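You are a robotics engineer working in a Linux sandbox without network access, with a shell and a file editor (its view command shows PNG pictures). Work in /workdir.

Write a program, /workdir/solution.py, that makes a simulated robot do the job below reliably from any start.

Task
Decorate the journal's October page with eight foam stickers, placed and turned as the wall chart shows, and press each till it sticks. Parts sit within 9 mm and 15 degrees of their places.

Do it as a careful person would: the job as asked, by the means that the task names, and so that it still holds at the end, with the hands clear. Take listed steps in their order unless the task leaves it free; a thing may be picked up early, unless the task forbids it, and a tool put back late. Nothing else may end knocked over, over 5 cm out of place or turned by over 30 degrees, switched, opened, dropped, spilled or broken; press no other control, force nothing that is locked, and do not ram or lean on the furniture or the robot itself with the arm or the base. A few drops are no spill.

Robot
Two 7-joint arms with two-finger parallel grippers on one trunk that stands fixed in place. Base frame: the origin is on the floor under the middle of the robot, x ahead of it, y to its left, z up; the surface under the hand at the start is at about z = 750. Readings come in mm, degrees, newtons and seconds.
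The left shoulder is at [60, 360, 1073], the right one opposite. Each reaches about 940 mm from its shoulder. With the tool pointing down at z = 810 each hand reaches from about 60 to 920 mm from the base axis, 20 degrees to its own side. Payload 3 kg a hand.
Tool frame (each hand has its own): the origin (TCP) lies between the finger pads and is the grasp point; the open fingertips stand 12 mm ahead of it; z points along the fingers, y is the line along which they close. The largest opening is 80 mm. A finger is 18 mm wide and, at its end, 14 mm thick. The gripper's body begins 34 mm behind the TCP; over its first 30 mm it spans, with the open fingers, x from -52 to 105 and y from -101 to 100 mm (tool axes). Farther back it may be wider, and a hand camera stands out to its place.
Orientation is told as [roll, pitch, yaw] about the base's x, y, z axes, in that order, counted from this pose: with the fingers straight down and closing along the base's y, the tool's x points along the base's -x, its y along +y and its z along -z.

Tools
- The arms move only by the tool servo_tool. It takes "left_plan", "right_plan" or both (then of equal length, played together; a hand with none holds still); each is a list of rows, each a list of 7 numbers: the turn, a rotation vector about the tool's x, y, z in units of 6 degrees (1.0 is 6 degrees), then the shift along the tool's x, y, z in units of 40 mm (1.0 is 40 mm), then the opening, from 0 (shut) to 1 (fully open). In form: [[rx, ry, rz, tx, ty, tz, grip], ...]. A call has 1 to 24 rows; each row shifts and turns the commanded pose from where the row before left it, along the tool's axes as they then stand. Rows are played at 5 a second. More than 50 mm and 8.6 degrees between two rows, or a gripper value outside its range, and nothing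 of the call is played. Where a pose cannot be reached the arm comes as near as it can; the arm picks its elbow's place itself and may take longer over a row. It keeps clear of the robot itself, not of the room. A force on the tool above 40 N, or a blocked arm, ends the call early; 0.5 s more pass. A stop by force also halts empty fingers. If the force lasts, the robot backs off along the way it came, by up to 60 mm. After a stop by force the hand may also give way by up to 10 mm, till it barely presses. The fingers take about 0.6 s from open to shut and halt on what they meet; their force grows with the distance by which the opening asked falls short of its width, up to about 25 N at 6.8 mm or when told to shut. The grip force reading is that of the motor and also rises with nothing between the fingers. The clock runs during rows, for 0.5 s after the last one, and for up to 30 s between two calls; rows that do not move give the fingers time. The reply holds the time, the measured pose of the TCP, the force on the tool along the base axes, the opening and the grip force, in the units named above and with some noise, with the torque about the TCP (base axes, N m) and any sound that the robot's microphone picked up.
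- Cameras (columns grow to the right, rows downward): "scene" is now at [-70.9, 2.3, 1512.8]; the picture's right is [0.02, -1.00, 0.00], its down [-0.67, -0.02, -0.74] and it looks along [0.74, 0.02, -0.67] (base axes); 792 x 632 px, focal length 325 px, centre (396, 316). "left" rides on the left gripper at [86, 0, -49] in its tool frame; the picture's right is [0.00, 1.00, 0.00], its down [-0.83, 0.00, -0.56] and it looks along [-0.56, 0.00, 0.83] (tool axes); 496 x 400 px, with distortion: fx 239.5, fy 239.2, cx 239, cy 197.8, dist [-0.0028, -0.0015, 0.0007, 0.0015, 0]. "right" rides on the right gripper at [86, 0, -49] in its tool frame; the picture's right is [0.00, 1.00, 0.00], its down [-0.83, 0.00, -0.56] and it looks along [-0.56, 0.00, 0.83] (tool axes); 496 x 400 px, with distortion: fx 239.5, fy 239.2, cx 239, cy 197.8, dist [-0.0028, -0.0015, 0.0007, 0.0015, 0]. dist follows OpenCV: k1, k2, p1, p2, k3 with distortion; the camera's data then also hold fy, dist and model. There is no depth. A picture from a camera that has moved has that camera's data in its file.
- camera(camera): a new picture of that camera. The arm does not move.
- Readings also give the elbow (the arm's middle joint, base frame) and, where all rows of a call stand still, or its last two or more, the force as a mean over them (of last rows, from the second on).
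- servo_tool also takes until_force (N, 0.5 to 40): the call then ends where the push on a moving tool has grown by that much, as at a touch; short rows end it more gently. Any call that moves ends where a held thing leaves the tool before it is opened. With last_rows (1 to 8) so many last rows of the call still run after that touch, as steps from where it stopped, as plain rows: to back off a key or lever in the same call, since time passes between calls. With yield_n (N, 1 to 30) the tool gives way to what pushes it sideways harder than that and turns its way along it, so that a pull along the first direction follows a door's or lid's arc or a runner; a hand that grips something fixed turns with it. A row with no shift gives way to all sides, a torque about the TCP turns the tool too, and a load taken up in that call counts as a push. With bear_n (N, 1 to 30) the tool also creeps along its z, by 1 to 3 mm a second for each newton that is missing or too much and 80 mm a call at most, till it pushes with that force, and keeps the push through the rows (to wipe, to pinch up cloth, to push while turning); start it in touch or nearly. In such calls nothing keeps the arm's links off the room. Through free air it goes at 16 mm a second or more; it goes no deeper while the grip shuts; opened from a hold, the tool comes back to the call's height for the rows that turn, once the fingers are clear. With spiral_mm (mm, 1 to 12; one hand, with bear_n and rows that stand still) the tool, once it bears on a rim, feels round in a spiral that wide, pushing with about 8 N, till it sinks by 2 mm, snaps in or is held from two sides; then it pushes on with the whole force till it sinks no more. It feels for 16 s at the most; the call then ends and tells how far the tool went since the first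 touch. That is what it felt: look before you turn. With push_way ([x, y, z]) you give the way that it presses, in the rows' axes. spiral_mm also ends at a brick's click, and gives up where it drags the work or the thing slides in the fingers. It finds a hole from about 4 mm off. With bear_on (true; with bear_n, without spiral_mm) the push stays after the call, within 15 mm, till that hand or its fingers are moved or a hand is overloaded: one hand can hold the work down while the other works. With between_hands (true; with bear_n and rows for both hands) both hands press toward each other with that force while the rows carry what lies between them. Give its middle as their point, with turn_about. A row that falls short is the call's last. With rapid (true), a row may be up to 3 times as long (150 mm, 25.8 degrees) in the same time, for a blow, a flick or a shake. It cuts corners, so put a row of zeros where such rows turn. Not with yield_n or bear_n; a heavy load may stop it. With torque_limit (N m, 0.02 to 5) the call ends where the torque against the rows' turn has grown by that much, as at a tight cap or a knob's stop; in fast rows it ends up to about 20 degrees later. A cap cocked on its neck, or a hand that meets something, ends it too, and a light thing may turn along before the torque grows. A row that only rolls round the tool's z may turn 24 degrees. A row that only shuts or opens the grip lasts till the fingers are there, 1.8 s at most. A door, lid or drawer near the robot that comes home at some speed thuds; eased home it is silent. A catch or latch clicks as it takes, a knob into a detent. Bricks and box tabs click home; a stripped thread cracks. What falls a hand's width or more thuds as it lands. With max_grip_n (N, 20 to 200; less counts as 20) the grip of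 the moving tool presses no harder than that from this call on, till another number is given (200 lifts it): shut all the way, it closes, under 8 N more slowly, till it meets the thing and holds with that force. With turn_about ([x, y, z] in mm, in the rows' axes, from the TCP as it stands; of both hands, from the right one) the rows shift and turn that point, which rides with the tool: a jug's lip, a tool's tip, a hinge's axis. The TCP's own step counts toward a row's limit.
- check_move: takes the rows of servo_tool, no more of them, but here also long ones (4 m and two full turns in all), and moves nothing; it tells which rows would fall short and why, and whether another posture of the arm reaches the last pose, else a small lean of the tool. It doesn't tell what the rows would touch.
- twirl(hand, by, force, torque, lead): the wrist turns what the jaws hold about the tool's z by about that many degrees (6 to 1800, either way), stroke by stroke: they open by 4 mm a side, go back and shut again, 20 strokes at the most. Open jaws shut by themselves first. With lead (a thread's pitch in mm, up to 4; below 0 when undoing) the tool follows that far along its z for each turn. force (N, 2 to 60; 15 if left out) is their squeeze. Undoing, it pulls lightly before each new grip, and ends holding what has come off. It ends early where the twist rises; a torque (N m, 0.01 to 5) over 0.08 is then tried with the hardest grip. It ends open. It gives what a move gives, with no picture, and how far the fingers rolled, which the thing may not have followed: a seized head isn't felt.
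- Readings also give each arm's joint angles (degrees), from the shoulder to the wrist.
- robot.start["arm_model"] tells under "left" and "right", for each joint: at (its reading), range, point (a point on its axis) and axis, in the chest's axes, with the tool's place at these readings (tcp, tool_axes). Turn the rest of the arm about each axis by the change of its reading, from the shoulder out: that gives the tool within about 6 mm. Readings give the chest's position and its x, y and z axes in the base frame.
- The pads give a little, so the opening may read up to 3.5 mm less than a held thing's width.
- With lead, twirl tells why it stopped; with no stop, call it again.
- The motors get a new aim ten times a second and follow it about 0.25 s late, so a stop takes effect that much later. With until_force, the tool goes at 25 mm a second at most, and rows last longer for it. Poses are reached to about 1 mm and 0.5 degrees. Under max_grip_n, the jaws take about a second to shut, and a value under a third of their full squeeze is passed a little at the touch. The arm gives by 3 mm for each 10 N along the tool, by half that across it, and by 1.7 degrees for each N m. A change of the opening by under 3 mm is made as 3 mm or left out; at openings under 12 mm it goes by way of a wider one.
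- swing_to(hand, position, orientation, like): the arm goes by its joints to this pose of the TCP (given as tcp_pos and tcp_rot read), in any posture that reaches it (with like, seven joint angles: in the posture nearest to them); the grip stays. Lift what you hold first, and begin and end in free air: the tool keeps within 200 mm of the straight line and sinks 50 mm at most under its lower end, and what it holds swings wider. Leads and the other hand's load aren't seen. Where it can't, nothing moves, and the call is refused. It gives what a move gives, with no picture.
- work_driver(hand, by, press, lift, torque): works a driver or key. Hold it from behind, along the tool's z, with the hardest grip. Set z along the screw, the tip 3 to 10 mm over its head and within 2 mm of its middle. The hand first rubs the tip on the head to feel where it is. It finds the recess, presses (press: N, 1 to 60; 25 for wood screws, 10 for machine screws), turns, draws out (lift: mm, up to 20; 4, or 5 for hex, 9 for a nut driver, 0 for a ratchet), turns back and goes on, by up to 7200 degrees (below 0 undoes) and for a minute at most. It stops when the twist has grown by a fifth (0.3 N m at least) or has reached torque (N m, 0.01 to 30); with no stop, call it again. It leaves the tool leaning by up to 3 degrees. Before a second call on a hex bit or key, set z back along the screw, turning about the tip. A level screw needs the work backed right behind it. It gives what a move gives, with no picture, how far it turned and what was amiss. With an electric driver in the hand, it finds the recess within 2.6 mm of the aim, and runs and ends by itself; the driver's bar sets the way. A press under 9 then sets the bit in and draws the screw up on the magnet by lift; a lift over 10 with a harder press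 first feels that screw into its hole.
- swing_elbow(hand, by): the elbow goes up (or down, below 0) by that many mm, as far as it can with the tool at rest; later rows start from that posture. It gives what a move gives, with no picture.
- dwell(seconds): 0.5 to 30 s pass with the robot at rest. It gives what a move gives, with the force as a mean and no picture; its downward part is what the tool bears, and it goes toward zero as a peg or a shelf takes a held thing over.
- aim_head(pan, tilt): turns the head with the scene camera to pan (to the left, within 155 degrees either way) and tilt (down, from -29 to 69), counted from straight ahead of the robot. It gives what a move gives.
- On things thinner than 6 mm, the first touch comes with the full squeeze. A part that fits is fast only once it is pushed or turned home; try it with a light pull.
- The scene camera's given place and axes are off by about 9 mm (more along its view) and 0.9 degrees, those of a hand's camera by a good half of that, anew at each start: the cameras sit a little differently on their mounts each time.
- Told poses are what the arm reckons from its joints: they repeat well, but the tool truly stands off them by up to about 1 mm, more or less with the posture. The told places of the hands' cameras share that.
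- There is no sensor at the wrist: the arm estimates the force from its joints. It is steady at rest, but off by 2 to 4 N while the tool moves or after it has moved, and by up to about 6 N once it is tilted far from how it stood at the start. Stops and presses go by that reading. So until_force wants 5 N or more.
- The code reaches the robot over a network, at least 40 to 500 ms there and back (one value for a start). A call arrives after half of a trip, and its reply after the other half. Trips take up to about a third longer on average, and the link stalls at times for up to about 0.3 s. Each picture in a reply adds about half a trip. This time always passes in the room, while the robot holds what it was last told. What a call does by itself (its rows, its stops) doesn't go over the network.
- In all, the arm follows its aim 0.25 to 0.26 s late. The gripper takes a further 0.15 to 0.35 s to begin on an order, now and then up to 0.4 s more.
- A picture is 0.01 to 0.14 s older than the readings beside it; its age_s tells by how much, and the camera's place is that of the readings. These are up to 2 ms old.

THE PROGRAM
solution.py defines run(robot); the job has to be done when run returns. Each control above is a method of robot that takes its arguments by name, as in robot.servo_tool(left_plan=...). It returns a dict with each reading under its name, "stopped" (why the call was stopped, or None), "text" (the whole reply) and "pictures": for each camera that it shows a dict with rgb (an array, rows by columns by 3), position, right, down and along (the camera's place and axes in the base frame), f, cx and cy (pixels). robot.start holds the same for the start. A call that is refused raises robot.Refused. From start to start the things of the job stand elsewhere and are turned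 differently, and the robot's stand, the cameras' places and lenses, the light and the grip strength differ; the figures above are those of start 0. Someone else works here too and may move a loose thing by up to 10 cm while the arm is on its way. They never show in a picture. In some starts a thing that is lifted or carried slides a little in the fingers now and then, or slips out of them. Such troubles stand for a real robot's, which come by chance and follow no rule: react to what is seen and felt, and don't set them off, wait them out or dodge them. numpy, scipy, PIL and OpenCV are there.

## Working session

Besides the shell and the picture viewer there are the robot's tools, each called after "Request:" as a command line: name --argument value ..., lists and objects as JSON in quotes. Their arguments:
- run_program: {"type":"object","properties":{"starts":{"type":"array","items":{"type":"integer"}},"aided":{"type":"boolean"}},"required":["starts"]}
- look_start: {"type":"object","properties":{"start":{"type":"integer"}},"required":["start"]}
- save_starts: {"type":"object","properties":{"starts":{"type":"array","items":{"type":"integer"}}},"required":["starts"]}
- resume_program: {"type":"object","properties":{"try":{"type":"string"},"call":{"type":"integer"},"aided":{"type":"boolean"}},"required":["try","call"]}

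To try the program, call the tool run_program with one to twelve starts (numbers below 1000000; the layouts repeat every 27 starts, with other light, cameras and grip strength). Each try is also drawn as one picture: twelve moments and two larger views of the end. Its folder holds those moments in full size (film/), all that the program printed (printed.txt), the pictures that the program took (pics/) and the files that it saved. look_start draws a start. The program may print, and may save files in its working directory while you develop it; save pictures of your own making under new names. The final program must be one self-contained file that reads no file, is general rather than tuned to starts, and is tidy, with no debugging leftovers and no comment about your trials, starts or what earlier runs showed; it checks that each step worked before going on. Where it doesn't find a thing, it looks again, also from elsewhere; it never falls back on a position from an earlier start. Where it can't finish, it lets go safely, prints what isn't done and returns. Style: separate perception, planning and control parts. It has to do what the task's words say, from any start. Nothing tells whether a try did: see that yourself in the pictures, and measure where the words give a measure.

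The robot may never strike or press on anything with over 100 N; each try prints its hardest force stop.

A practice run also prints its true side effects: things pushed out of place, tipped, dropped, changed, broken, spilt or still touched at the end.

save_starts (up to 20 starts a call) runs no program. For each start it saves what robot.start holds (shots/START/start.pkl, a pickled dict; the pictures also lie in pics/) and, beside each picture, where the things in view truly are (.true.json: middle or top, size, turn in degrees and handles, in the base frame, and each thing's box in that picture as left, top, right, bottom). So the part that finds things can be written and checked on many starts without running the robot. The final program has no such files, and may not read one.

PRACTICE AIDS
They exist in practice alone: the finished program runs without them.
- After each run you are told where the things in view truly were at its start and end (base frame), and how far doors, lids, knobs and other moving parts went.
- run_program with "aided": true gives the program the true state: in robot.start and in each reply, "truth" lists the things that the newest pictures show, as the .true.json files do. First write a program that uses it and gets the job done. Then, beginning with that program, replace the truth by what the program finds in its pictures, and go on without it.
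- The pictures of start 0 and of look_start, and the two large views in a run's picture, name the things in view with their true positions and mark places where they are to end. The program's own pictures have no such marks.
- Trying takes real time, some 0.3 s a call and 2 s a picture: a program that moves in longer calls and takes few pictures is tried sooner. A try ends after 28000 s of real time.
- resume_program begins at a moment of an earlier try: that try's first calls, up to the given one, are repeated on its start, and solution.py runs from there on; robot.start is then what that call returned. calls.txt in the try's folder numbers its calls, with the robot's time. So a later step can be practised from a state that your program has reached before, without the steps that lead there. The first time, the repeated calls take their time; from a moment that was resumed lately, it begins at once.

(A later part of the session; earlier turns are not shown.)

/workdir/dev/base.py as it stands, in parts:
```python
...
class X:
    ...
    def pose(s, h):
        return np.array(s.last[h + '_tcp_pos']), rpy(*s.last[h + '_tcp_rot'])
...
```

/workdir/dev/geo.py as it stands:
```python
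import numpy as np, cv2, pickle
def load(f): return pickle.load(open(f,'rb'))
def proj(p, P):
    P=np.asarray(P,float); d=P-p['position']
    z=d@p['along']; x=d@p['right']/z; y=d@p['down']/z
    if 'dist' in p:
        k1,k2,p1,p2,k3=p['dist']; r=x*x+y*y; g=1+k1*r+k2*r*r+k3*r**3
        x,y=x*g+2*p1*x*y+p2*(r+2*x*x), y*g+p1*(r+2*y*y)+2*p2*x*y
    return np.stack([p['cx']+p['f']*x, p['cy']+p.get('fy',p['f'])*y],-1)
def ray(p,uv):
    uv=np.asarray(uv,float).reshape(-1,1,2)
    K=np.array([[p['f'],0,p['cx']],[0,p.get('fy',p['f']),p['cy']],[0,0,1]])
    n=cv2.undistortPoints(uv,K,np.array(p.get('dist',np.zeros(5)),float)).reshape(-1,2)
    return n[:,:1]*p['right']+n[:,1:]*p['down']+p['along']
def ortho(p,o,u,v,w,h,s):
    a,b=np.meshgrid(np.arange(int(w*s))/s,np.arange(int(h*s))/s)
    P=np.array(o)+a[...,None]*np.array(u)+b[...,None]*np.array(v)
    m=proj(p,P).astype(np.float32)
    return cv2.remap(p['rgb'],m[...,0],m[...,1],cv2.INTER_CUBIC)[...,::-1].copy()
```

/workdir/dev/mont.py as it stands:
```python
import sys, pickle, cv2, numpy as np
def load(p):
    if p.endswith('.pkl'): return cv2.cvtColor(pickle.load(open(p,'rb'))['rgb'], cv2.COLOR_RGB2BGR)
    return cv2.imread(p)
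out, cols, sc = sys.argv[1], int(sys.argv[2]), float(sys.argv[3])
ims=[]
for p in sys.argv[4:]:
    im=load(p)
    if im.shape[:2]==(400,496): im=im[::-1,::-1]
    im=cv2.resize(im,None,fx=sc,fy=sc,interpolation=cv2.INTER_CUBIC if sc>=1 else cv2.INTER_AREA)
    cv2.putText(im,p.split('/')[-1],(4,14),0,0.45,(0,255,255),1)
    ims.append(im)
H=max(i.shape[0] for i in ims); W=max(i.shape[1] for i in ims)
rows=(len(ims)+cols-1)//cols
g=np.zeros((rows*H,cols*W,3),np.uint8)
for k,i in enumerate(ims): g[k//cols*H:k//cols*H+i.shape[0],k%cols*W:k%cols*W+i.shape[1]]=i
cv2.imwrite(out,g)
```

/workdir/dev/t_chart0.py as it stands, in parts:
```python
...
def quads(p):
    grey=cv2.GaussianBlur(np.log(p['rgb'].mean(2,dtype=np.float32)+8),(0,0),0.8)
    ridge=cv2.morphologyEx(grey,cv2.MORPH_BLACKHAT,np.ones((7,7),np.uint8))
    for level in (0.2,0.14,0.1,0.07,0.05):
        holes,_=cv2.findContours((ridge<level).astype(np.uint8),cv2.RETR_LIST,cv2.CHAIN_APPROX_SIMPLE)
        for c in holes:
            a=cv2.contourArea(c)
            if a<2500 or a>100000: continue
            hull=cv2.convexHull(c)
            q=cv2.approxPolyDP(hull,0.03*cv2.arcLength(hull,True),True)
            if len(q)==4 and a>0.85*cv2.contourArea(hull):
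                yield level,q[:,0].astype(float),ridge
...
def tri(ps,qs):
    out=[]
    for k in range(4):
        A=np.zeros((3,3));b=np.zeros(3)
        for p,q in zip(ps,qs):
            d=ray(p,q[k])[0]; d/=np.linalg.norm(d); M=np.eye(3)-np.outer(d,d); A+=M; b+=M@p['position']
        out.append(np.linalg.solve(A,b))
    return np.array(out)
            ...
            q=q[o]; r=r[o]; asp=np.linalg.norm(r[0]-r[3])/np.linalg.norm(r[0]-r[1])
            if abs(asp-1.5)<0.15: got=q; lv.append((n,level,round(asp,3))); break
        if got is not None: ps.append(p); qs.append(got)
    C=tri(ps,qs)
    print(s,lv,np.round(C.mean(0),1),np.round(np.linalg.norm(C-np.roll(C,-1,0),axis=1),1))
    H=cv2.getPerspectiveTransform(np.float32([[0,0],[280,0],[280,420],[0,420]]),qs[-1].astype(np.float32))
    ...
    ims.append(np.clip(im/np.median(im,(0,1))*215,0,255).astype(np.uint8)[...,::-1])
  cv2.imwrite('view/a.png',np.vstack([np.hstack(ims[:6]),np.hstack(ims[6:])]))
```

View /workdir/view/a.png

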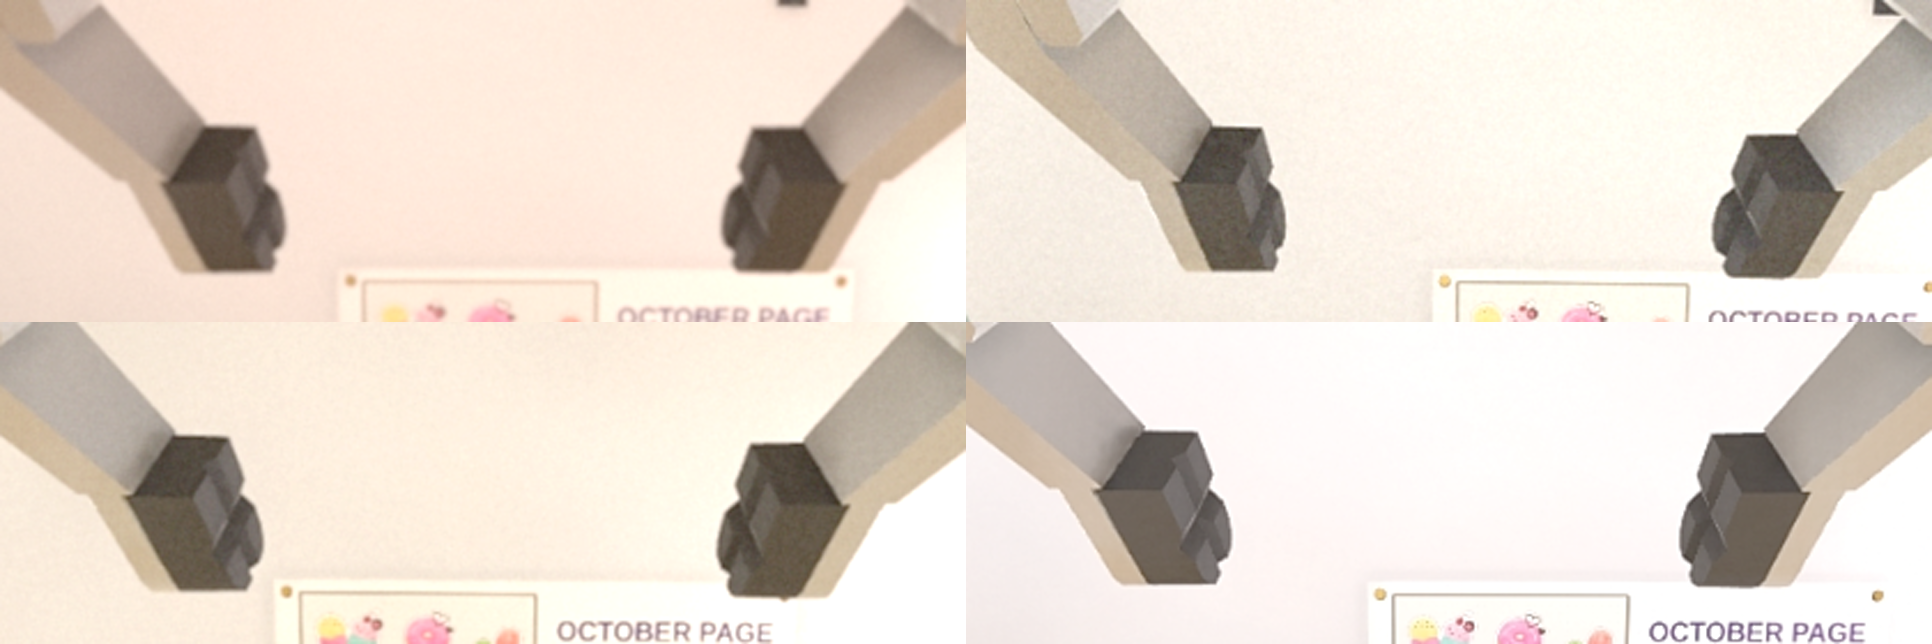

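```bash
cd /workdir; python - <<'E'
import re
s=open('dev/t_chart0.py').read()
s=s.replace("    for level in (0.2,0.14,0.1,0.07,0.05):","    dark=grey<np.median(grey)-0.45\n    for level in (0.2,0.14,0.1,0.07,0.05):")
s=s.replace("(ridge<level).astype","((ridge<level)&~dark).astype")
s=s.replace("    C=tri(ps,qs)\n","    if len(ps)<2: print(s,'few',lv); continue\n    C=tri(ps,qs)\n").replace("round(asp,3)","round(float(asp),3)")
s=s.replace("np.vstack([np.hstack(ims[:6]),np.hstack(ims[6:])])","np.vstack([np.hstack(ims[:6]),np.hstack(ims[-6:])])")
open('dev/t_chart0.py','w').write(s)
E
python dev/t_chart0.py
```

```text
0 [('A', 0.07, 1.493), ('C', 0.2, 1.499)] [1064.4  265.  1005.3] [185.3 279.6 190.8 283.3]
2 few [('A', 0.14, 1.496)]
3 [('A', 0.2, 1.479), ('B', 0.2, 1.485), ('C', 0.2, 1.484)] [1053.8  158.6 1015.6] [188.  279.8 186.7 277.8]
6 [('A', 0.1, 1.492), ('C', 0.2, 1.491)] [1064.6  267.8 1007.8] [185.7 279.8 189.2 280.5]
8 [('A', 0.14, 1.481), ('C', 0.2, 1.472)] [1062.6  317.5 1017.1] [196.7 279.2 184.9 283. ]
9 [('A', 0.14, 1.486), ('C', 0.2, 1.475)] [1068.5  261.6 1016.5] [190.1 282.1 186.6 277.6]
10 [('A', 0.1, 1.496), ('C', 0.2, 1.498)] [1063.8  367.4 1008.6] [189.3 282.2 188.6 281.2]
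14 few [('A', 0.07, 1.488)]
19 [('A', 0.14, 1.486), ('B', 0.07, 1.462), ('C', 0.2, 1.481)] [1063.4  215.2 1012.8] [188.7 281.6 187.7 278.1]
21 [('A', 0.1, 1.484), ('C', 0.2, 1.475)] [1067.7  316.4 1016.1] [196.9 281.6 185.2 283. ]
24 [('A', 0.14, 1.501), ('B', 0.2, 1.5), ('C', 0.2, 1.506)] [1114.2  169.8 1004.1] [187.4 282.  190.9 282.9]
28 [('A', 0.2, 1.487), ('C', 0.2, 1.484)] [1066.3  263.6 1011. ] [189.2 283.4 188.3 278.6]
```

View /workdir/view/a.png

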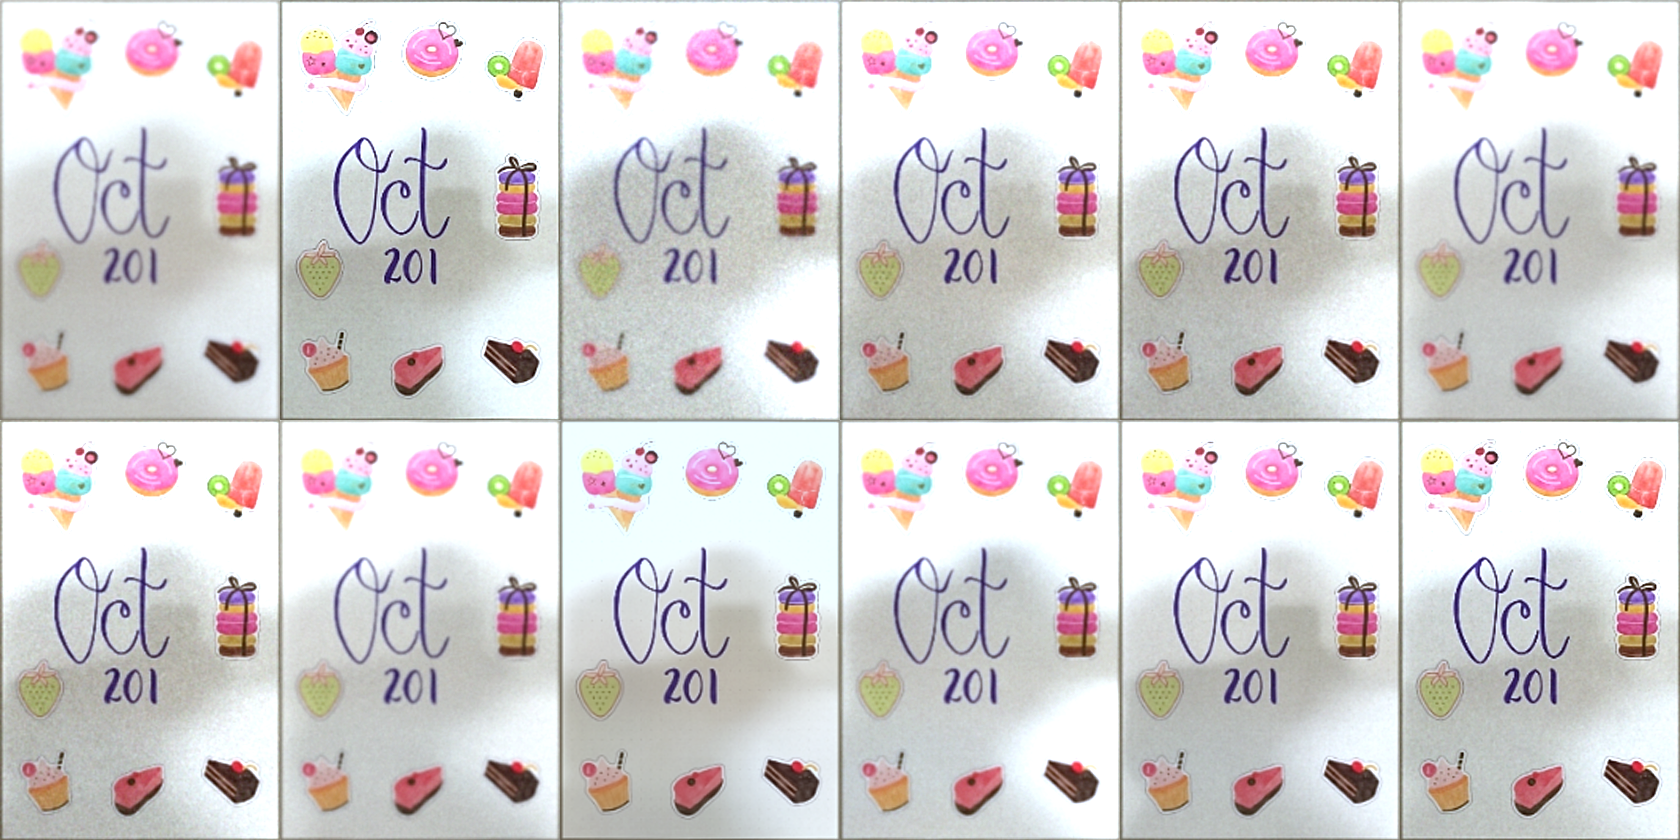

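```bash
cd /workdir; python dev/mont.py view/a.png 3 1.25 runs/009_start0/hand{1,2,3}.pkl runs/006_start0/{cupcake_pre,cupcake_lift,strawberry_over}.pkl
```

```text
(no output)
```

View /workdir/view/a.png

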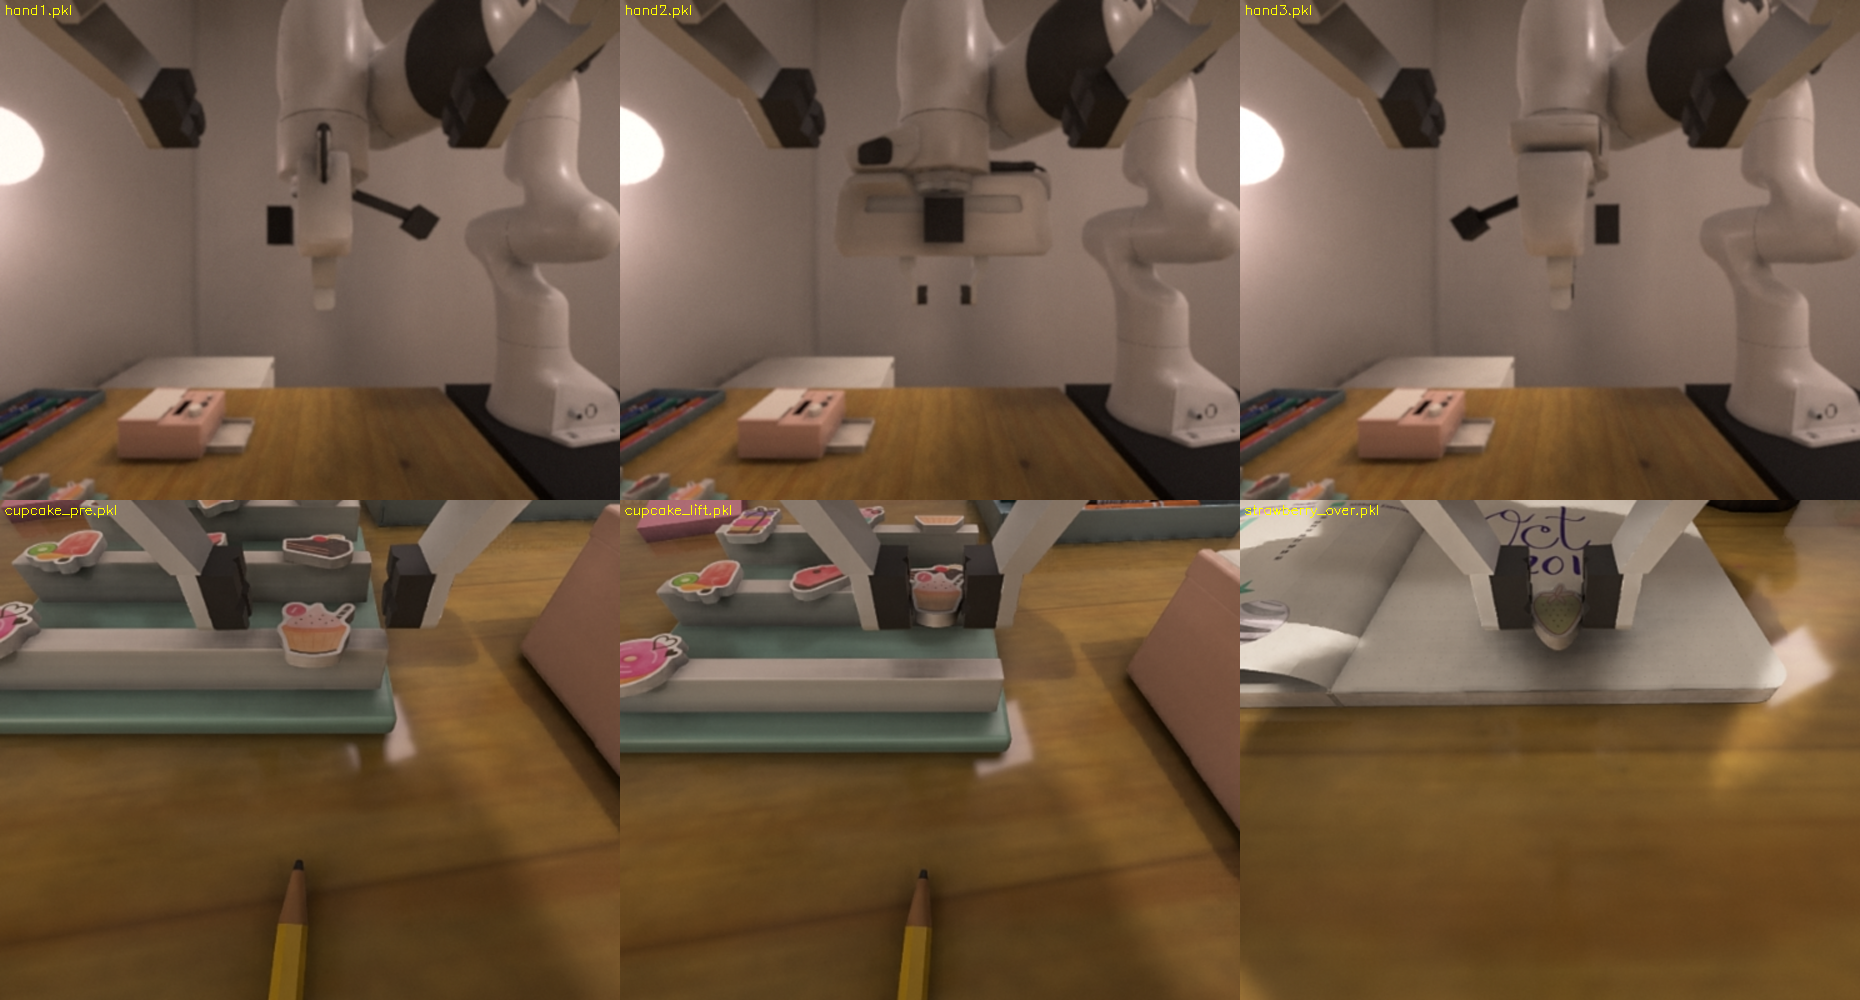

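```bash
cd /workdir; cat > parts/p0_head.py <<'E'
"""Decorate the journal's October page with foam stickers, as the wall chart shows.

The chart is read with a hand camera: it gives the look, outline and place of every sticker
and the lettering by which the page is recognised. Each sticker is then found, gripped by its
edges, laid on the page, measured, pressed, and nudged to see that it holds.

Lengths are in mm, angles in degrees, forces in N; places are in the base frame unless said
otherwise. The parts of this file: geometry, perception, planning, control, and the job.
"""

from dataclasses import dataclass
from functools import cached_property
from itertools import product
from typing import NamedTuple

import cv2
import numpy as np
from scipy import ndimage
from scipy.optimize import least_squares
from scipy.spatial.transform import Rotation

HANDS = ("left", "right")
STICKER_COUNT = 8

# The things of the job.
TABLE_Z = 750.0
PAGE_SIZE = np.array([210.0, 140.0])   # from bottom to top, and across
PAGE_Z = TABLE_Z + 7.0                 # face of the page
RAIL_Z = TABLE_Z + 28.0                # top of the rack's rails
RACK_FLOOR_Z = TABLE_Z + 8.0
THICKNESS = 4.0                        # of a sticker
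BORDER = 1.0                           # white rim of a sticker around what is seen of its print

# The gripper, in tool axes.
FULL_OPENING = 80.0
TIP_REACH = 12.0                       # fingertips ahead of the TCP
FINGER_HALF_WIDTH = 9.0
FINGER_THICKNESS = 14.0
CAMERA_AT = np.array([86.0, 0.0, -49.0])
CAMERA_SLANT = 34.0                    # between the camera's view and the fingers


class Failure(Exception):
    """A step could not be done; the text says why."""
E
cat > parts/p1_geometry.py <<'E'


# ---------------------------------------------------------------------------------------------
# Geometry
# ---------------------------------------------------------------------------------------------

def wrapped(angle):
    return (angle + 180.0) % 360.0 - 180.0


def heading(angle):
    """Level unit vectors at these angles from the x axis."""
    return np.stack([np.cos(np.radians(angle)), np.sin(np.radians(angle))], -1)


def bearing(vector):
    return np.degrees(np.arctan2(vector[..., 1], vector[..., 0]))


def turned(points, angle):
    """Plane points turned about the origin; points and angles broadcast."""
    points = np.asarray(points, float)
    cos, sin = np.cos(np.radians(angle)), np.sin(np.radians(angle))
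    x, y = points[..., 0], points[..., 1]
    return np.stack([cos * x - sin * y, sin * x + cos * y], -1)


def at_height(points, z):
    points = np.asarray(points, float)
    return np.concatenate([points, np.broadcast_to(z, points.shape[:-1])[..., None]], -1)


def unit(vectors):
    return vectors / np.maximum(np.linalg.norm(vectors, axis=-1, keepdims=True), 1e-9)


def grid(xs, ys):
    """All pairs of the two, indexed [x, y]."""
    return np.stack(np.meshgrid(xs, ys, indexing="ij"), -1)


def disc(diameter):
    return cv2.getStructuringElement(cv2.MORPH_ELLIPSE, (int(diameter) | 1,) * 2)


class Place(NamedTuple):
    """Where a flat, level thing lies: its middle, the height of its face, and its turn.

    The thing's own x axis points to its top as the chart shows it, its y axis to its left.
    """
    x: float
    y: float
    z: float
    turn: float

    @property
    def xy(self):
        return np.array([self.x, self.y])

    def outward(self, points):
        """Plane points in the thing's own axes -> in the axes that the place is given in."""
        return self.xy + turned(points, self.turn)

    def inward(self, points):
        return turned(np.asarray(points) - self.xy, -self.turn)

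    def carrying(self, other):
        """The place of a thing that is given relative to this one."""
        return Place(*self.outward(other.xy), self.z + other.z, self.turn + other.turn)

    def relative_to(self, frame):
        return Place(*frame.inward(self.xy), self.z - frame.z, wrapped(self.turn - frame.turn))

    def offset_from(self, other):
        """Level distance and difference in turn."""
        return np.linalg.norm(self.xy - other.xy), abs(wrapped(self.turn - other.turn))


# A hand's pose is an array [x, y, z, yaw, tilt]: the TCP, the turn about the vertical, and the
# lean about the closing axis, which so stays level. A positive tilt raises the hand's camera.

def tool_axes(poses):
    """Matrices whose columns are the tool's x, y and z axes."""
    yaw, tilt = np.radians(poses[..., 3]), np.radians(poses[..., 4])
    cos_y, sin_y, cos_t, sin_t = np.cos(yaw), np.sin(yaw), np.cos(tilt), np.sin(tilt)
    return np.stack([np.stack([-cos_y * cos_t, -sin_y * cos_t, sin_t], -1),
                     np.stack([-sin_y, cos_y, 0 * yaw], -1),
                     np.stack([-cos_y * sin_t, -sin_y * sin_t, -cos_t], -1)], -1)


def hand_place(pose):
    """The level frame that rides with a hand: its y axis is the closing axis."""
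    return Place(*pose[:4])


def raised(pose, by):
    return pose + [0.0, 0.0, by, 0.0, 0.0]


def tip_depth(tilt):
    """How far the fingers' lowest edge lies under the TCP."""
    tilt = np.radians(np.abs(tilt))
    return TIP_REACH * np.cos(tilt) + FINGER_HALF_WIDTH * np.sin(tilt)


def box_corners(low, high):
    return np.array(list(product(*zip(low, high))), float)
E
cat > parts/p2_view.py <<'E'


# ---------------------------------------------------------------------------------------------
# Perception: pictures
# ---------------------------------------------------------------------------------------------

class View:
    """A picture of a hand camera, with the pose of the tool that it was taken from."""

    def __init__(self, picture, tcp, axes, opening, mount):
        """mount: how the camera sits off its told place; a shift in tool axes, and a roll."""
        self.picture, self.tcp, self.axes, self.opening = picture, tcp, axes, opening
        self.rgb = np.asarray(picture["rgb"], np.float32)
        self.lens = np.array([[picture["f"], 0, picture["cx"]],
                              [0, picture.get("fy", picture["f"]), picture["cy"]], [0, 0, 1]])
        self.distortion = np.array(picture.get("dist", np.zeros(5)), float)
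        self.eye = np.asarray(picture["position"], float) + axes @ mount[:3]
        told = unit(np.array([picture["right"], picture["down"], picture["along"]], float))
        self.camera_axes = Rotation.from_euler("z", mount[3], degrees=True).as_matrix() @ told

    def with_mount(self, mount):
        return View(self.picture, self.tcp, self.axes, self.opening, mount)

    def from_tool(self, points):
        return self.tcp + points @ self.axes.T

    def pixels(self, points):
        """Column and row of base-frame points; far outside for what lies beside or behind."""
        local = (points - self.eye) @ self.camera_axes.T
        depth = np.maximum(local[..., 2], 0.3 * np.linalg.norm(local, axis=-1))
        x, y = local[..., 0] / depth, local[..., 1] / depth
        k1, k2, p1, p2, k3 = self.distortion
        r2 = np.minimum(x * x + y * y, 2.0)
        gain = 1 + r2 * (k1 + r2 * (k2 + r2 * k3))
        x, y = (x * gain + 2 * p1 * x * y + p2 * (r2 + 2 * x * x),
                y * gain + 2 * p2 * x * y + p1 * (r2 + 2 * y * y))
        pixels = np.stack([x, y], -1) * np.diag(self.lens)[:2] + self.lens[:2, 2]
        return np.where(local[..., 2:] > 0, pixels, -1e4)

    def rays(self, pixels):
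        """Base-frame directions of pixels, of length 1 along the camera's view."""
        flat = cv2.undistortPoints(np.asarray(pixels, float).reshape(-1, 1, 2), self.lens,
                                   self.distortion)
        return at_height(flat[:, 0], 1.0) @ self.camera_axes

    def on_level(self, pixels, z):
        rays = self.rays(pixels)
        return (self.eye + rays * (z - self.eye[2]) / np.minimum(rays[:, 2:], -1e-3))[:, :2]

    def sample(self, layer, points):
        """Values of a layer of the picture at a two-dimensional array of base-frame points."""
        return cv2.remap(layer, self.pixels(points).astype(np.float32), None, cv2.INTER_LINEAR)

    @cached_property
    def free(self):
        """1 where the hand's own fingers don't hide the scene."""
        free = np.ones(self.rgb.shape[:2], np.float32)
        inner = self.opening / 2
        pad = box_corners((-9.5, inner - 0.5, -11), (9.5, inner + 15, TIP_REACH + 0.5))
        shank = np.r_[box_corners((-9.5, inner + 3, -8), (9.5, inner + 17, -8)),
                      box_corners((-11, inner - 1, -40), (11, inner + 27, -40))]
        for side, part in product((-1, 1), (pad, shank)):
            corners = self.pixels(self.from_tool(part * [1, side, 1]))
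            cv2.fillConvexPoly(free, cv2.convexHull(np.round(corners).astype(np.int32)), 0.0)
        return free

    @cached_property
    def logs(self):
        """Logarithms of red, green and blue: shade and colour cast only add to them."""
        return np.log(cv2.GaussianBlur(self.rgb, (0, 0), 0.6) + 10.0)

    @cached_property
    def colour(self):
        """Red against green, yellow against blue, and brightness."""
        mix = np.float32([[1.0, -1.0, 0.0], [0.5, 0.5, -1.0], [0.2, 0.2, 0.2]])
        return self.logs @ mix.T

    @cached_property
    def ink(self):
        """How much darker than their surroundings thin strokes are."""
        return cv2.morphologyEx(self.logs[..., :2].mean(2), cv2.MORPH_BLACKHAT, disc(11))


def edge_position(profile):
    """Where a profile that starts bright and ends dark crosses its middle level."""
    level = (profile[:2].mean() + profile[-2:].mean()) / 2
    index = max(int(np.argmax(profile < level)), 1)
    return index - (level - profile[index]) / max(profile[index - 1] - profile[index], 1e-6)


def pad_marks(view, side):
    """Column of a black pad's innermost bump and row of its front edge, or None.

    The fingers must be open and seen against something light.
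    """
    grey = cv2.GaussianBlur(view.rgb.mean(2), (0, 0), 0.6)
    middle = view.pixels(view.from_tool(np.array([0.0, side * (view.opening / 2 + 3), 2.0])))
    left, top = np.round(middle - 55).astype(int)
    window = grey[max(top, 0):top + 110, max(left, 0):left + 110]
    black, light = np.percentile(window, [4, 70])
    dark = (window < black + 0.3 * (light - black)).astype(np.uint8)
    count, labels, stats, _ = cv2.connectedComponentsWithStats(
        cv2.morphologyEx(dark, cv2.MORPH_OPEN, disc(7)))
    if light < 2 * black or count < 2:
        return None
    rows, columns = np.nonzero(labels == 1 + np.argmax(stats[1:, cv2.CC_STAT_AREA]))
    rows, columns = rows + max(top, 0), columns + max(left, 0)
    if not 1000 < len(rows) < 5000:
        return None
    inner = side * np.min(side * columns)
    bump_row = int(np.median(rows[columns == inner]))
    across = grey[bump_row - 2:bump_row + 3, inner + side * np.arange(-6, 5)].mean(0)
    front = rows.min()
    front_column = int(np.median(columns[rows <= front + 2]))
    along = grey[front - 6:front + 6, front_column - 4:front_column + 5].mean(1)
    return inner + side * (edge_position(across) - 6), front - 6 + edge_position(along)


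PAD_BUMP = np.array([-6.0, 0.0, 4.0])     # tool axes; y counts from the half opening
PAD_FRONT = np.array([9.0, 5.0, 12.0])


def measure_mount(view):
    """How the camera truly sits on the hand, from where it sees the two pads; or None."""
    marks = {side: pad_marks(view, side) for side in (-1, 1)}
    if None in marks.values():
        return None

    def misfit(mount):
        trial, errors = view.with_mount(mount), []
        for side, seen in marks.items():
            points = (np.array([PAD_BUMP, PAD_FRONT]) + [0, view.opening / 2, 0]) * [1, side, 1]
            errors.extend(np.diag(trial.pixels(view.from_tool(points))) - seen)
        return errors

    mount = least_squares(misfit, np.zeros(4)).x
    return mount if np.linalg.norm(mount[:3]) < 16 and abs(mount[3]) < 3 else None
E
cat > parts/p3_patterns.py <<'E'


# ---------------------------------------------------------------------------------------------
# Perception: finding known flat pictures
# ---------------------------------------------------------------------------------------------

FINE = 2    # pixels per mm of the patterns cut from the chart


class Sighting(NamedTuple):
    place: Place
    score: float    # correlation with the pattern; 1 is a perfect match


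def standardised(values):
    values = values - values.mean(0)
    return values.ravel() / max(np.linalg.norm(values), 1e-9)


class Pattern:
    """A flat picture of known size, cut from the chart, that can be looked for in views."""

    def __init__(self, layer, sheet, mask, middle, least_score):
        """layer: name of the views' layer that sheet is from; middle: in pixels of sheet."""
        self.layer, self.least_score = layer, least_score
        self.sheet, self.mask, self.middle = np.atleast_3d(sheet), mask.astype(np.float32), middle
        self.points = (np.argwhere(mask) - middle) / FINE
        self.values = self.sheet[mask]
        self.radius = int(np.linalg.norm(self.points, axis=1).max()) + 2

    def stencil(self, turn):
        """The pattern so turned, at one pixel per mm: its mask and its standardised values."""
        span = np.arange(-self.radius, self.radius + 1)
        source = (self.middle + FINE * turned(grid(span, span), -turn))[..., ::-1]
        source = source.astype(np.float32)
        mask = cv2.remap(self.mask, source, None, cv2.INTER_LINEAR) > 0.5
        soft = cv2.GaussianBlur(self.sheet, (0, 0), FINE)
        values = np.atleast_3d(cv2.remap(soft, source, None, cv2.INTER_LINEAR))
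        values[mask] = standardised(values[mask]).reshape(-1, values.shape[2])
        return mask.astype(np.float32), values * mask[..., None]

    def search(self, view, around, reach, turn_range=180.0, squash=1.0):
        """The best sighting within reach of a place and at its height, or None."""
        span = np.arange(-int(reach) - self.radius, int(reach) + self.radius + 1)
        points = at_height(around.xy + grid(span, span), around.z)
        seen = view.sample(view.free, points) > 0.99
        if seen.sum() < 0.5 * len(self.points) / FINE ** 2:
            return None
        plan = np.atleast_3d(view.sample(getattr(view, self.layer), points))
        plan = (plan - np.median(plan[seen], 0)) * seen[..., None]
        plan = np.atleast_3d(cv2.GaussianBlur(plan, (0, 0), 0.8))
        channels, power = cv2.split(plan), np.sum(plan ** 2, 2)
        floor = 0.1 * self.values.var(0).sum()
        step = min(12.0, 200.0 / self.radius)
        peaks = []
        for turn in around.turn + step * np.arange(-(turn_range // step), turn_range // step + 1):
            mask, values = self.stencil(turn)
            area = mask.sum()
            sums = sum(cv2.matchTemplate(channel, mask, cv2.TM_CCORR) ** 2 for channel in channels)
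            spread = cv2.matchTemplate(power, mask, cv2.TM_CCORR) - sums / area
            score = (cv2.matchTemplate(plan, values, cv2.TM_CCORR)
                     / np.sqrt(np.maximum(spread, floor * area)))
            best = np.unravel_index(np.argmax(score), score.shape)
            peaks.append((score[best], Place(*(around.xy + best - int(reach)), around.z, turn)))
        peaks.sort(key=lambda peak: -peak[0])
        fits = [self.refine([view], place, squash=squash) for _, place in peaks[:3]]
        best = max(fits, key=lambda fit: fit.score)
        return best if best.score >= self.least_score else None

    def spread_out(self, place, view, squash):
        """The pattern's points at a place, narrowed along the viewing hand's closing axis."""
        points = turned(self.points[::2], place.turn)
        closing = view.axes[:2, 1]
        points = points + np.outer(points @ closing, closing) * (squash - 1.0)
        return at_height(place.xy + points, place.z)[None]

    def refine(self, views, place, free_height=False, squash=1.0):
        """Fit the place so that the pattern agrees best with all the views."""
        shown = [view.sample(view.free, self.spread_out(place, view, squash))[0] > 0.99
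                 for view in views]
        if min(part.mean() for part in shown) < 0.6:
            return Sighting(place, 0.0)
        wanted = np.concatenate([standardised(self.values[::2][part]) for part in shown])

        def observed(guess):
            return np.concatenate([standardised(view.sample(
                getattr(view, self.layer), self.spread_out(Place(*guess), view, squash))[0][part])
                for view, part in zip(views, shown)])

        steps = np.diag([0.4, 0.4, 0.4, 30.0 / self.radius])
        steps = steps if free_height else steps[[0, 1, 3]]
        guess = np.array(place, float)
        for _ in range(20):
            slopes = np.stack([observed(guess + s) - observed(guess - s) for s in steps], 1) / 2
            change = np.linalg.lstsq(slopes, wanted - observed(guess), rcond=None)[0]
            guess += np.clip(change, -3, 3) @ steps
            if np.abs(change).max() < 0.03:
                break
        guess[3] = wrapped(guess[3])
        return Sighting(Place(*guess), float(observed(guess) @ wanted) / len(views))
E
cat > parts/p4_chart.py <<'E'


# ---------------------------------------------------------------------------------------------
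# Perception: the wall chart
# ---------------------------------------------------------------------------------------------

@dataclass(eq=False)
class Sticker:
    name: str
    pattern: Pattern
    outline: np.ndarray     # closely spaced points of its convex outline, in its own axes
    goal: Place             # relative to the page


def sharpened_corners(corners, ink):
    """Corners of a four-sided frame, from lines fitted along the middle of its strokes."""
    lines, offsets = [], np.arange(-5, 5.01, 0.25)
    for start, end in zip(corners, np.roll(corners, -1, 0)):
        normal = turned(unit(end - start), 90)
        along = start + np.linspace(0.08, 0.92, 40)[:, None] * (end - start)
        across = (along[:, None] + offsets[:, None] * normal).astype(np.float32)
        depth = cv2.remap(ink, across, None, cv2.INTER_LINEAR)
        weight = np.maximum(depth - 0.5 * depth.max(1, keepdims=True), 1e-9)
        stroke = along + np.outer(weight @ offsets / weight.sum(1), normal)
        dx, dy, x, y = cv2.fitLine(np.float32(stroke), cv2.DIST_HUBER, 0.3, 0.01, 0.01).ravel()
        lines.append(np.cross([x, y, 1], [x + dx, y + dy, 1]))
    crossings = np.cross(np.roll(lines, 1, 0), lines)
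    return crossings[:, :2] / crossings[:, 2:]


def find_chart_frame(view):
    """Pixels of the corners of the page-shaped frame on the wall ahead, or None.

    Their order: bottom right, top right, top left, bottom left.
    """
    for level in (0.2, 0.14, 0.1, 0.07, 0.05):
        blank = (view.ink < level).astype(np.uint8)
        for contour in cv2.findContours(blank, cv2.RETR_LIST, cv2.CHAIN_APPROX_SIMPLE)[0]:
            hull = cv2.convexHull(contour)
            if not max(2500, 0.85 * cv2.contourArea(hull)) < cv2.contourArea(contour) < 1e5:
                continue
            corners = cv2.approxPolyDP(hull, 0.03 * cv2.arcLength(hull, True), True)[:, 0]
            if len(corners) != 4:
                continue
            corners = sharpened_corners(corners.astype(float), view.ink)
            rays = view.rays(corners)
            on_wall = rays[:, [2, 1]] / rays[:, :1]
            order = np.argsort(bearing(on_wall - on_wall.mean(0)))
            sides = np.linalg.norm(on_wall[order] - np.roll(on_wall[order], -1, 0), axis=1)
            if abs(sides[::2].sum() / sides[1::2].sum() - PAGE_SIZE[0] / PAGE_SIZE[1]) < 0.12:
                return corners[order]
    return None


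def triangulate(views, pixels):
    """The points that several views show at these pixels."""
    directions = unit(np.array([view.rays(seen) for view, seen in zip(views, pixels)]))
    across = np.eye(3) - directions[..., None] * directions[..., None, :]
    eyes = np.array([view.eye for view in views])[:, None, :, None]
    return np.linalg.solve(across.sum(0), (across @ eyes).sum(0))[..., 0]


def flattened(layer, corners):
    """What lies within the chart's frame, indexed by the page's own x and y."""
    rows, columns = (PAGE_SIZE * FINE).astype(int)
    target = np.float32([[0, 0], [0, rows], [columns, rows], [columns, 0]]) - 0.5
    warp = cv2.getPerspectiveTransform(np.float32(corners), target)
    return cv2.warpPerspective(layer, warp, (columns, rows), flags=cv2.INTER_CUBIC)


def printed_area(colour, ink):
    """Where the flattened chart differs from its bare, unevenly lit paper."""
    colour = cv2.GaussianBlur(colour, (0, 0), 0.5 * FINE)
    inside = np.zeros(ink.shape, bool)
    inside[3 * FINE:-3 * FINE, 3 * FINE:-3 * FINE] = True
    tint = np.linalg.norm(colour[..., :2] - np.median(colour[..., :2], (0, 1)), axis=2)
    bold = ((tint > 0.15) | (ink > 0.2)).astype(np.uint8)
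    bare = np.float32(inside & (cv2.dilate(bold, disc(6 * FINE)) == 0))
    weight = cv2.GaussianBlur(bare, (0, 0), 5 * FINE)[..., None] + 1e-12
    paper = cv2.GaussianBlur(colour * bare[..., None], (0, 0), 5 * FINE) / weight
    contrast = np.linalg.norm(colour - paper, axis=2)
    nearby = cv2.dilate(contrast, disc(3 * FINE))
    return inside & (contrast > np.maximum(0.075, 0.4 * np.minimum(nearby, 0.6)))


def convex_outline(points, margin):
    """Points about half a mm apart on the convex hull of some points, grown by a margin."""
    ring = margin * heading(np.arange(0.0, 360.0, 15.0))
    hull = cv2.convexHull(np.float32(points))[:, 0]
    hull = cv2.convexHull(np.float32(hull[:, None] + ring).reshape(-1, 2))[:, 0]
    loop = np.r_[hull, hull[:1]]
    run = np.r_[0, np.cumsum(np.linalg.norm(np.diff(loop, axis=0), axis=1))]
    stations = np.arange(0, run[-1], 0.5)
    return np.stack([np.interp(stations, run, loop[:, axis]) for axis in (0, 1)], 1)


def read_chart(view, corners):
    """The stickers, in reading order, and the page's lettering; None if they don't show well."""
    colour, ink = flattened(view.colour, corners), flattened(view.ink, corners)
    page_middle = (np.array(ink.shape) - 1) / 2
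    printed = printed_area(colour, ink)
    joined = cv2.morphologyEx(printed.astype(np.uint8), cv2.MORPH_CLOSE, disc(2.5 * FINE))
    shapes, count = ndimage.label(joined, np.ones((3, 3)))
    lettering, found = np.zeros(ink.shape, np.uint8), []
    for shape in (shapes == label for label in range(1, count + 1)):
        if ndimage.distance_transform_edt(shape).max() > 5 * FINE:
            found.append(ndimage.binary_fill_holes(shape))
        elif shape.sum() > 15 * FINE ** 2:
            lettering |= shape
    if len(found) != STICKER_COUNT or not lettering.any():
        return None
    stickers = []
    for shape in found:
        middle = np.argwhere(shape).mean(0)
        mask = cv2.dilate(shape.astype(np.uint8), disc(2 * BORDER * FINE)) > 0
        goal = Place(*(middle - page_middle) / FINE, THICKNESS, 0.0)
        down, across = PAGE_SIZE / 2 - goal.xy
        stickers.append(Sticker(
            f"the sticker for {across:.0f} mm from the page's left and {down:.0f} mm from its top",
            Pattern("colour", colour, mask, middle, least_score=0.7),
            convex_outline((np.argwhere(shape) - middle) / FINE, BORDER), goal))
    stickers.sort(key=lambda sticker: -sticker.goal.x - 0.3 * sticker.goal.y)
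    beside_stickers = cv2.dilate(np.uint8(np.any(found, 0)), disc(8 * FINE)) > 0
    mask = (cv2.dilate(lettering, disc(7 * FINE)) > 0) & ~beside_stickers
    return stickers, Pattern("ink", ink, mask, page_middle, least_score=0.6)
E
cat > dev/lib.py <<'E'
import glob, pickle, sys
exec(''.join(open(f).read() for f in sorted(glob.glob('/workdir/parts/p*.py'))))
STARTS=(0,2,3,6,8,9,10,14,19,21,24,28)
NAMES=['ice cream','donut','ice lolly','macaron','strawberry','cupcake','cheesecake','chocolate cake']
def oldview(f,hand,mount=np.zeros(4)):
    p=pickle.load(open(f,'rb')); L=p['last']
    R=Rotation.from_euler('xyz',L[hand+'_tcp_rot'],degrees=True).as_matrix()@np.diag([-1.,1,-1])
    v=View(p,np.array(L[hand+'_tcp_pos']),R,L[hand+'_grip_width'],mount); v.truth={t['name']:t for t in p['truth'] or []}
    return v
def chart_of(s):
    for t in (s,s+4,0):
        if t not in STARTS: continue
        v=oldview(f'/workdir/runs/010_start{t}/chartC.pkl','left'); c=find_chart_frame(v)
        if c is not None: return v,c,read_chart(v,c)
E
cat > dev/t_chart.py <<'E'
exec(open('/workdir/dev/lib.py').read())
ims=[]
for s in STARTS:
    v,c,r=chart_of(s)
    im=flattened(v.rgb,c); im=np.clip(im/np.median(im,(0,1))*190,0,255).astype(np.uint8)[...,::-1].copy()
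    pr=printed_area(flattened(v.colour,c),flattened(v.ink,c))
    cv2.drawContours(im,cv2.findContours(pr.astype(np.uint8),cv2.RETR_LIST,cv2.CHAIN_APPROX_NONE)[0],-1,(0,160,0),1)
    if r:
        for k in r[0]:
            cv2.polylines(im,[np.round((k.outline*FINE+k.pattern.middle)[:,::-1]).astype(np.int32)],True,(255,0,0),1)
        print(s,' '.join('%.0fx%.0f'%tuple(np.ptp(k.outline,axis=0)[::-1]) for k in r[0]),'|',' '.join('%.1f,%.1f'%tuple(k.goal.xy) for k in r[0]))
    else: print(s,None)
    ims.append(im[::-1,::-1])
cv2.imwrite('view/a.png',np.vstack([np.hstack(ims[:6]),np.hstack(ims[-6:])]))
E
python dev/t_chart.py
```

```text
0 41x44 30x30 30x30 22x42 24x30 26x31 26x26 28x22 | 74.2,41.3 79.9,-6.3 71.5,-49.0 5.8,-48.4 -30.1,50.5 -77.1,46.5 -79.6,1.6 -74.5,-46.6
2 41x44 30x30 30x30 22x42 24x30 24x32 26x26 29x24 | 74.2,41.1 79.9,-6.5 71.2,-48.9 5.5,-48.4 -30.0,50.4 -77.3,46.3 -79.7,1.6 -74.6,-46.6
3 41x44 30x30 30x31 23x42 25x31 25x31 26x26 30x24 | 74.2,41.0 79.8,-6.5 71.0,-48.9 5.5,-48.4 -29.7,50.4 -77.3,46.4 -79.8,1.6 -74.6,-46.6
6 40x44 30x30 30x30 22x44 25x30 26x32 26x26 28x22 | 74.1,41.3 80.0,-6.5 71.4,-49.1 5.6,-48.4 -30.5,50.4 -77.2,46.3 -79.7,1.6 -74.5,-46.6
8 41x44 30x30 30x30 22x42 24x31 25x31 26x26 29x24 | 74.2,41.2 80.0,-6.5 71.2,-48.9 5.7,-48.3 -29.9,50.2 -77.3,46.4 -79.7,1.6 -74.5,-46.6
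9 41x44 30x30 29x30 22x42 25x30 25x31 26x26 29x24 | 74.2,41.1 80.0,-6.4 71.3,-48.8 5.6,-48.3 -29.6,50.6 -77.3,46.4 -79.7,1.6 -74.5,-46.6
10 40x44 30x30 30x30 22x42 24x30 26x32 26x26 28x23 | 74.1,41.2 79.9,-6.4 71.3,-49.0 5.6,-48.4 -30.2,50.4 -77.1,46.4 -79.6,1.6 -74.5,-46.6
14 40x44 30x30 29x30 22x42 25x29 26x32 26x26 28x23 | 74.2,41.2 79.9,-6.4 71.4,-49.0 5.7,-48.4 -30.1,50.3 -77.2,46.4 -79.6,1.6 -74.6,-46.6
19 41x44 30x30 29x30 22x42 25x31 26x31 26x26 29x24 | 75.1,40.6 79.8,-6.5 71.1,-48.8 5.6,-48.3 -29.3,50.5 -77.3,46.3 -79.7,1.6 -74.6,-46.6
21 40x44 30x29 30x30 22x42 24x30 25x32 26x26 29x23 | 74.2,41.2 79.9,-6.5 71.3,-48.9 5.5,-48.4 -30.2,50.3 -77.3,46.2 -79.7,1.6 -74.6,-46.6
24 40x44 30x30 29x30 22x42 26x30 26x31 26x26 30x24 | 74.2,41.1 79.9,-6.6 71.1,-49.0 5.5,-48.4 -29.6,50.3 -77.2,46.4 -79.7,1.7 -74.6,-46.6
28 41x44 30x30 30x31 22x42 25x30 25x32 26x27 30x24 | 74.2,41.0 79.9,-6.6 71.2,-48.9 5.5,-48.4 -29.7,50.3 -77.4,46.3 -79.7,1.6 -74.6,-46.6
```

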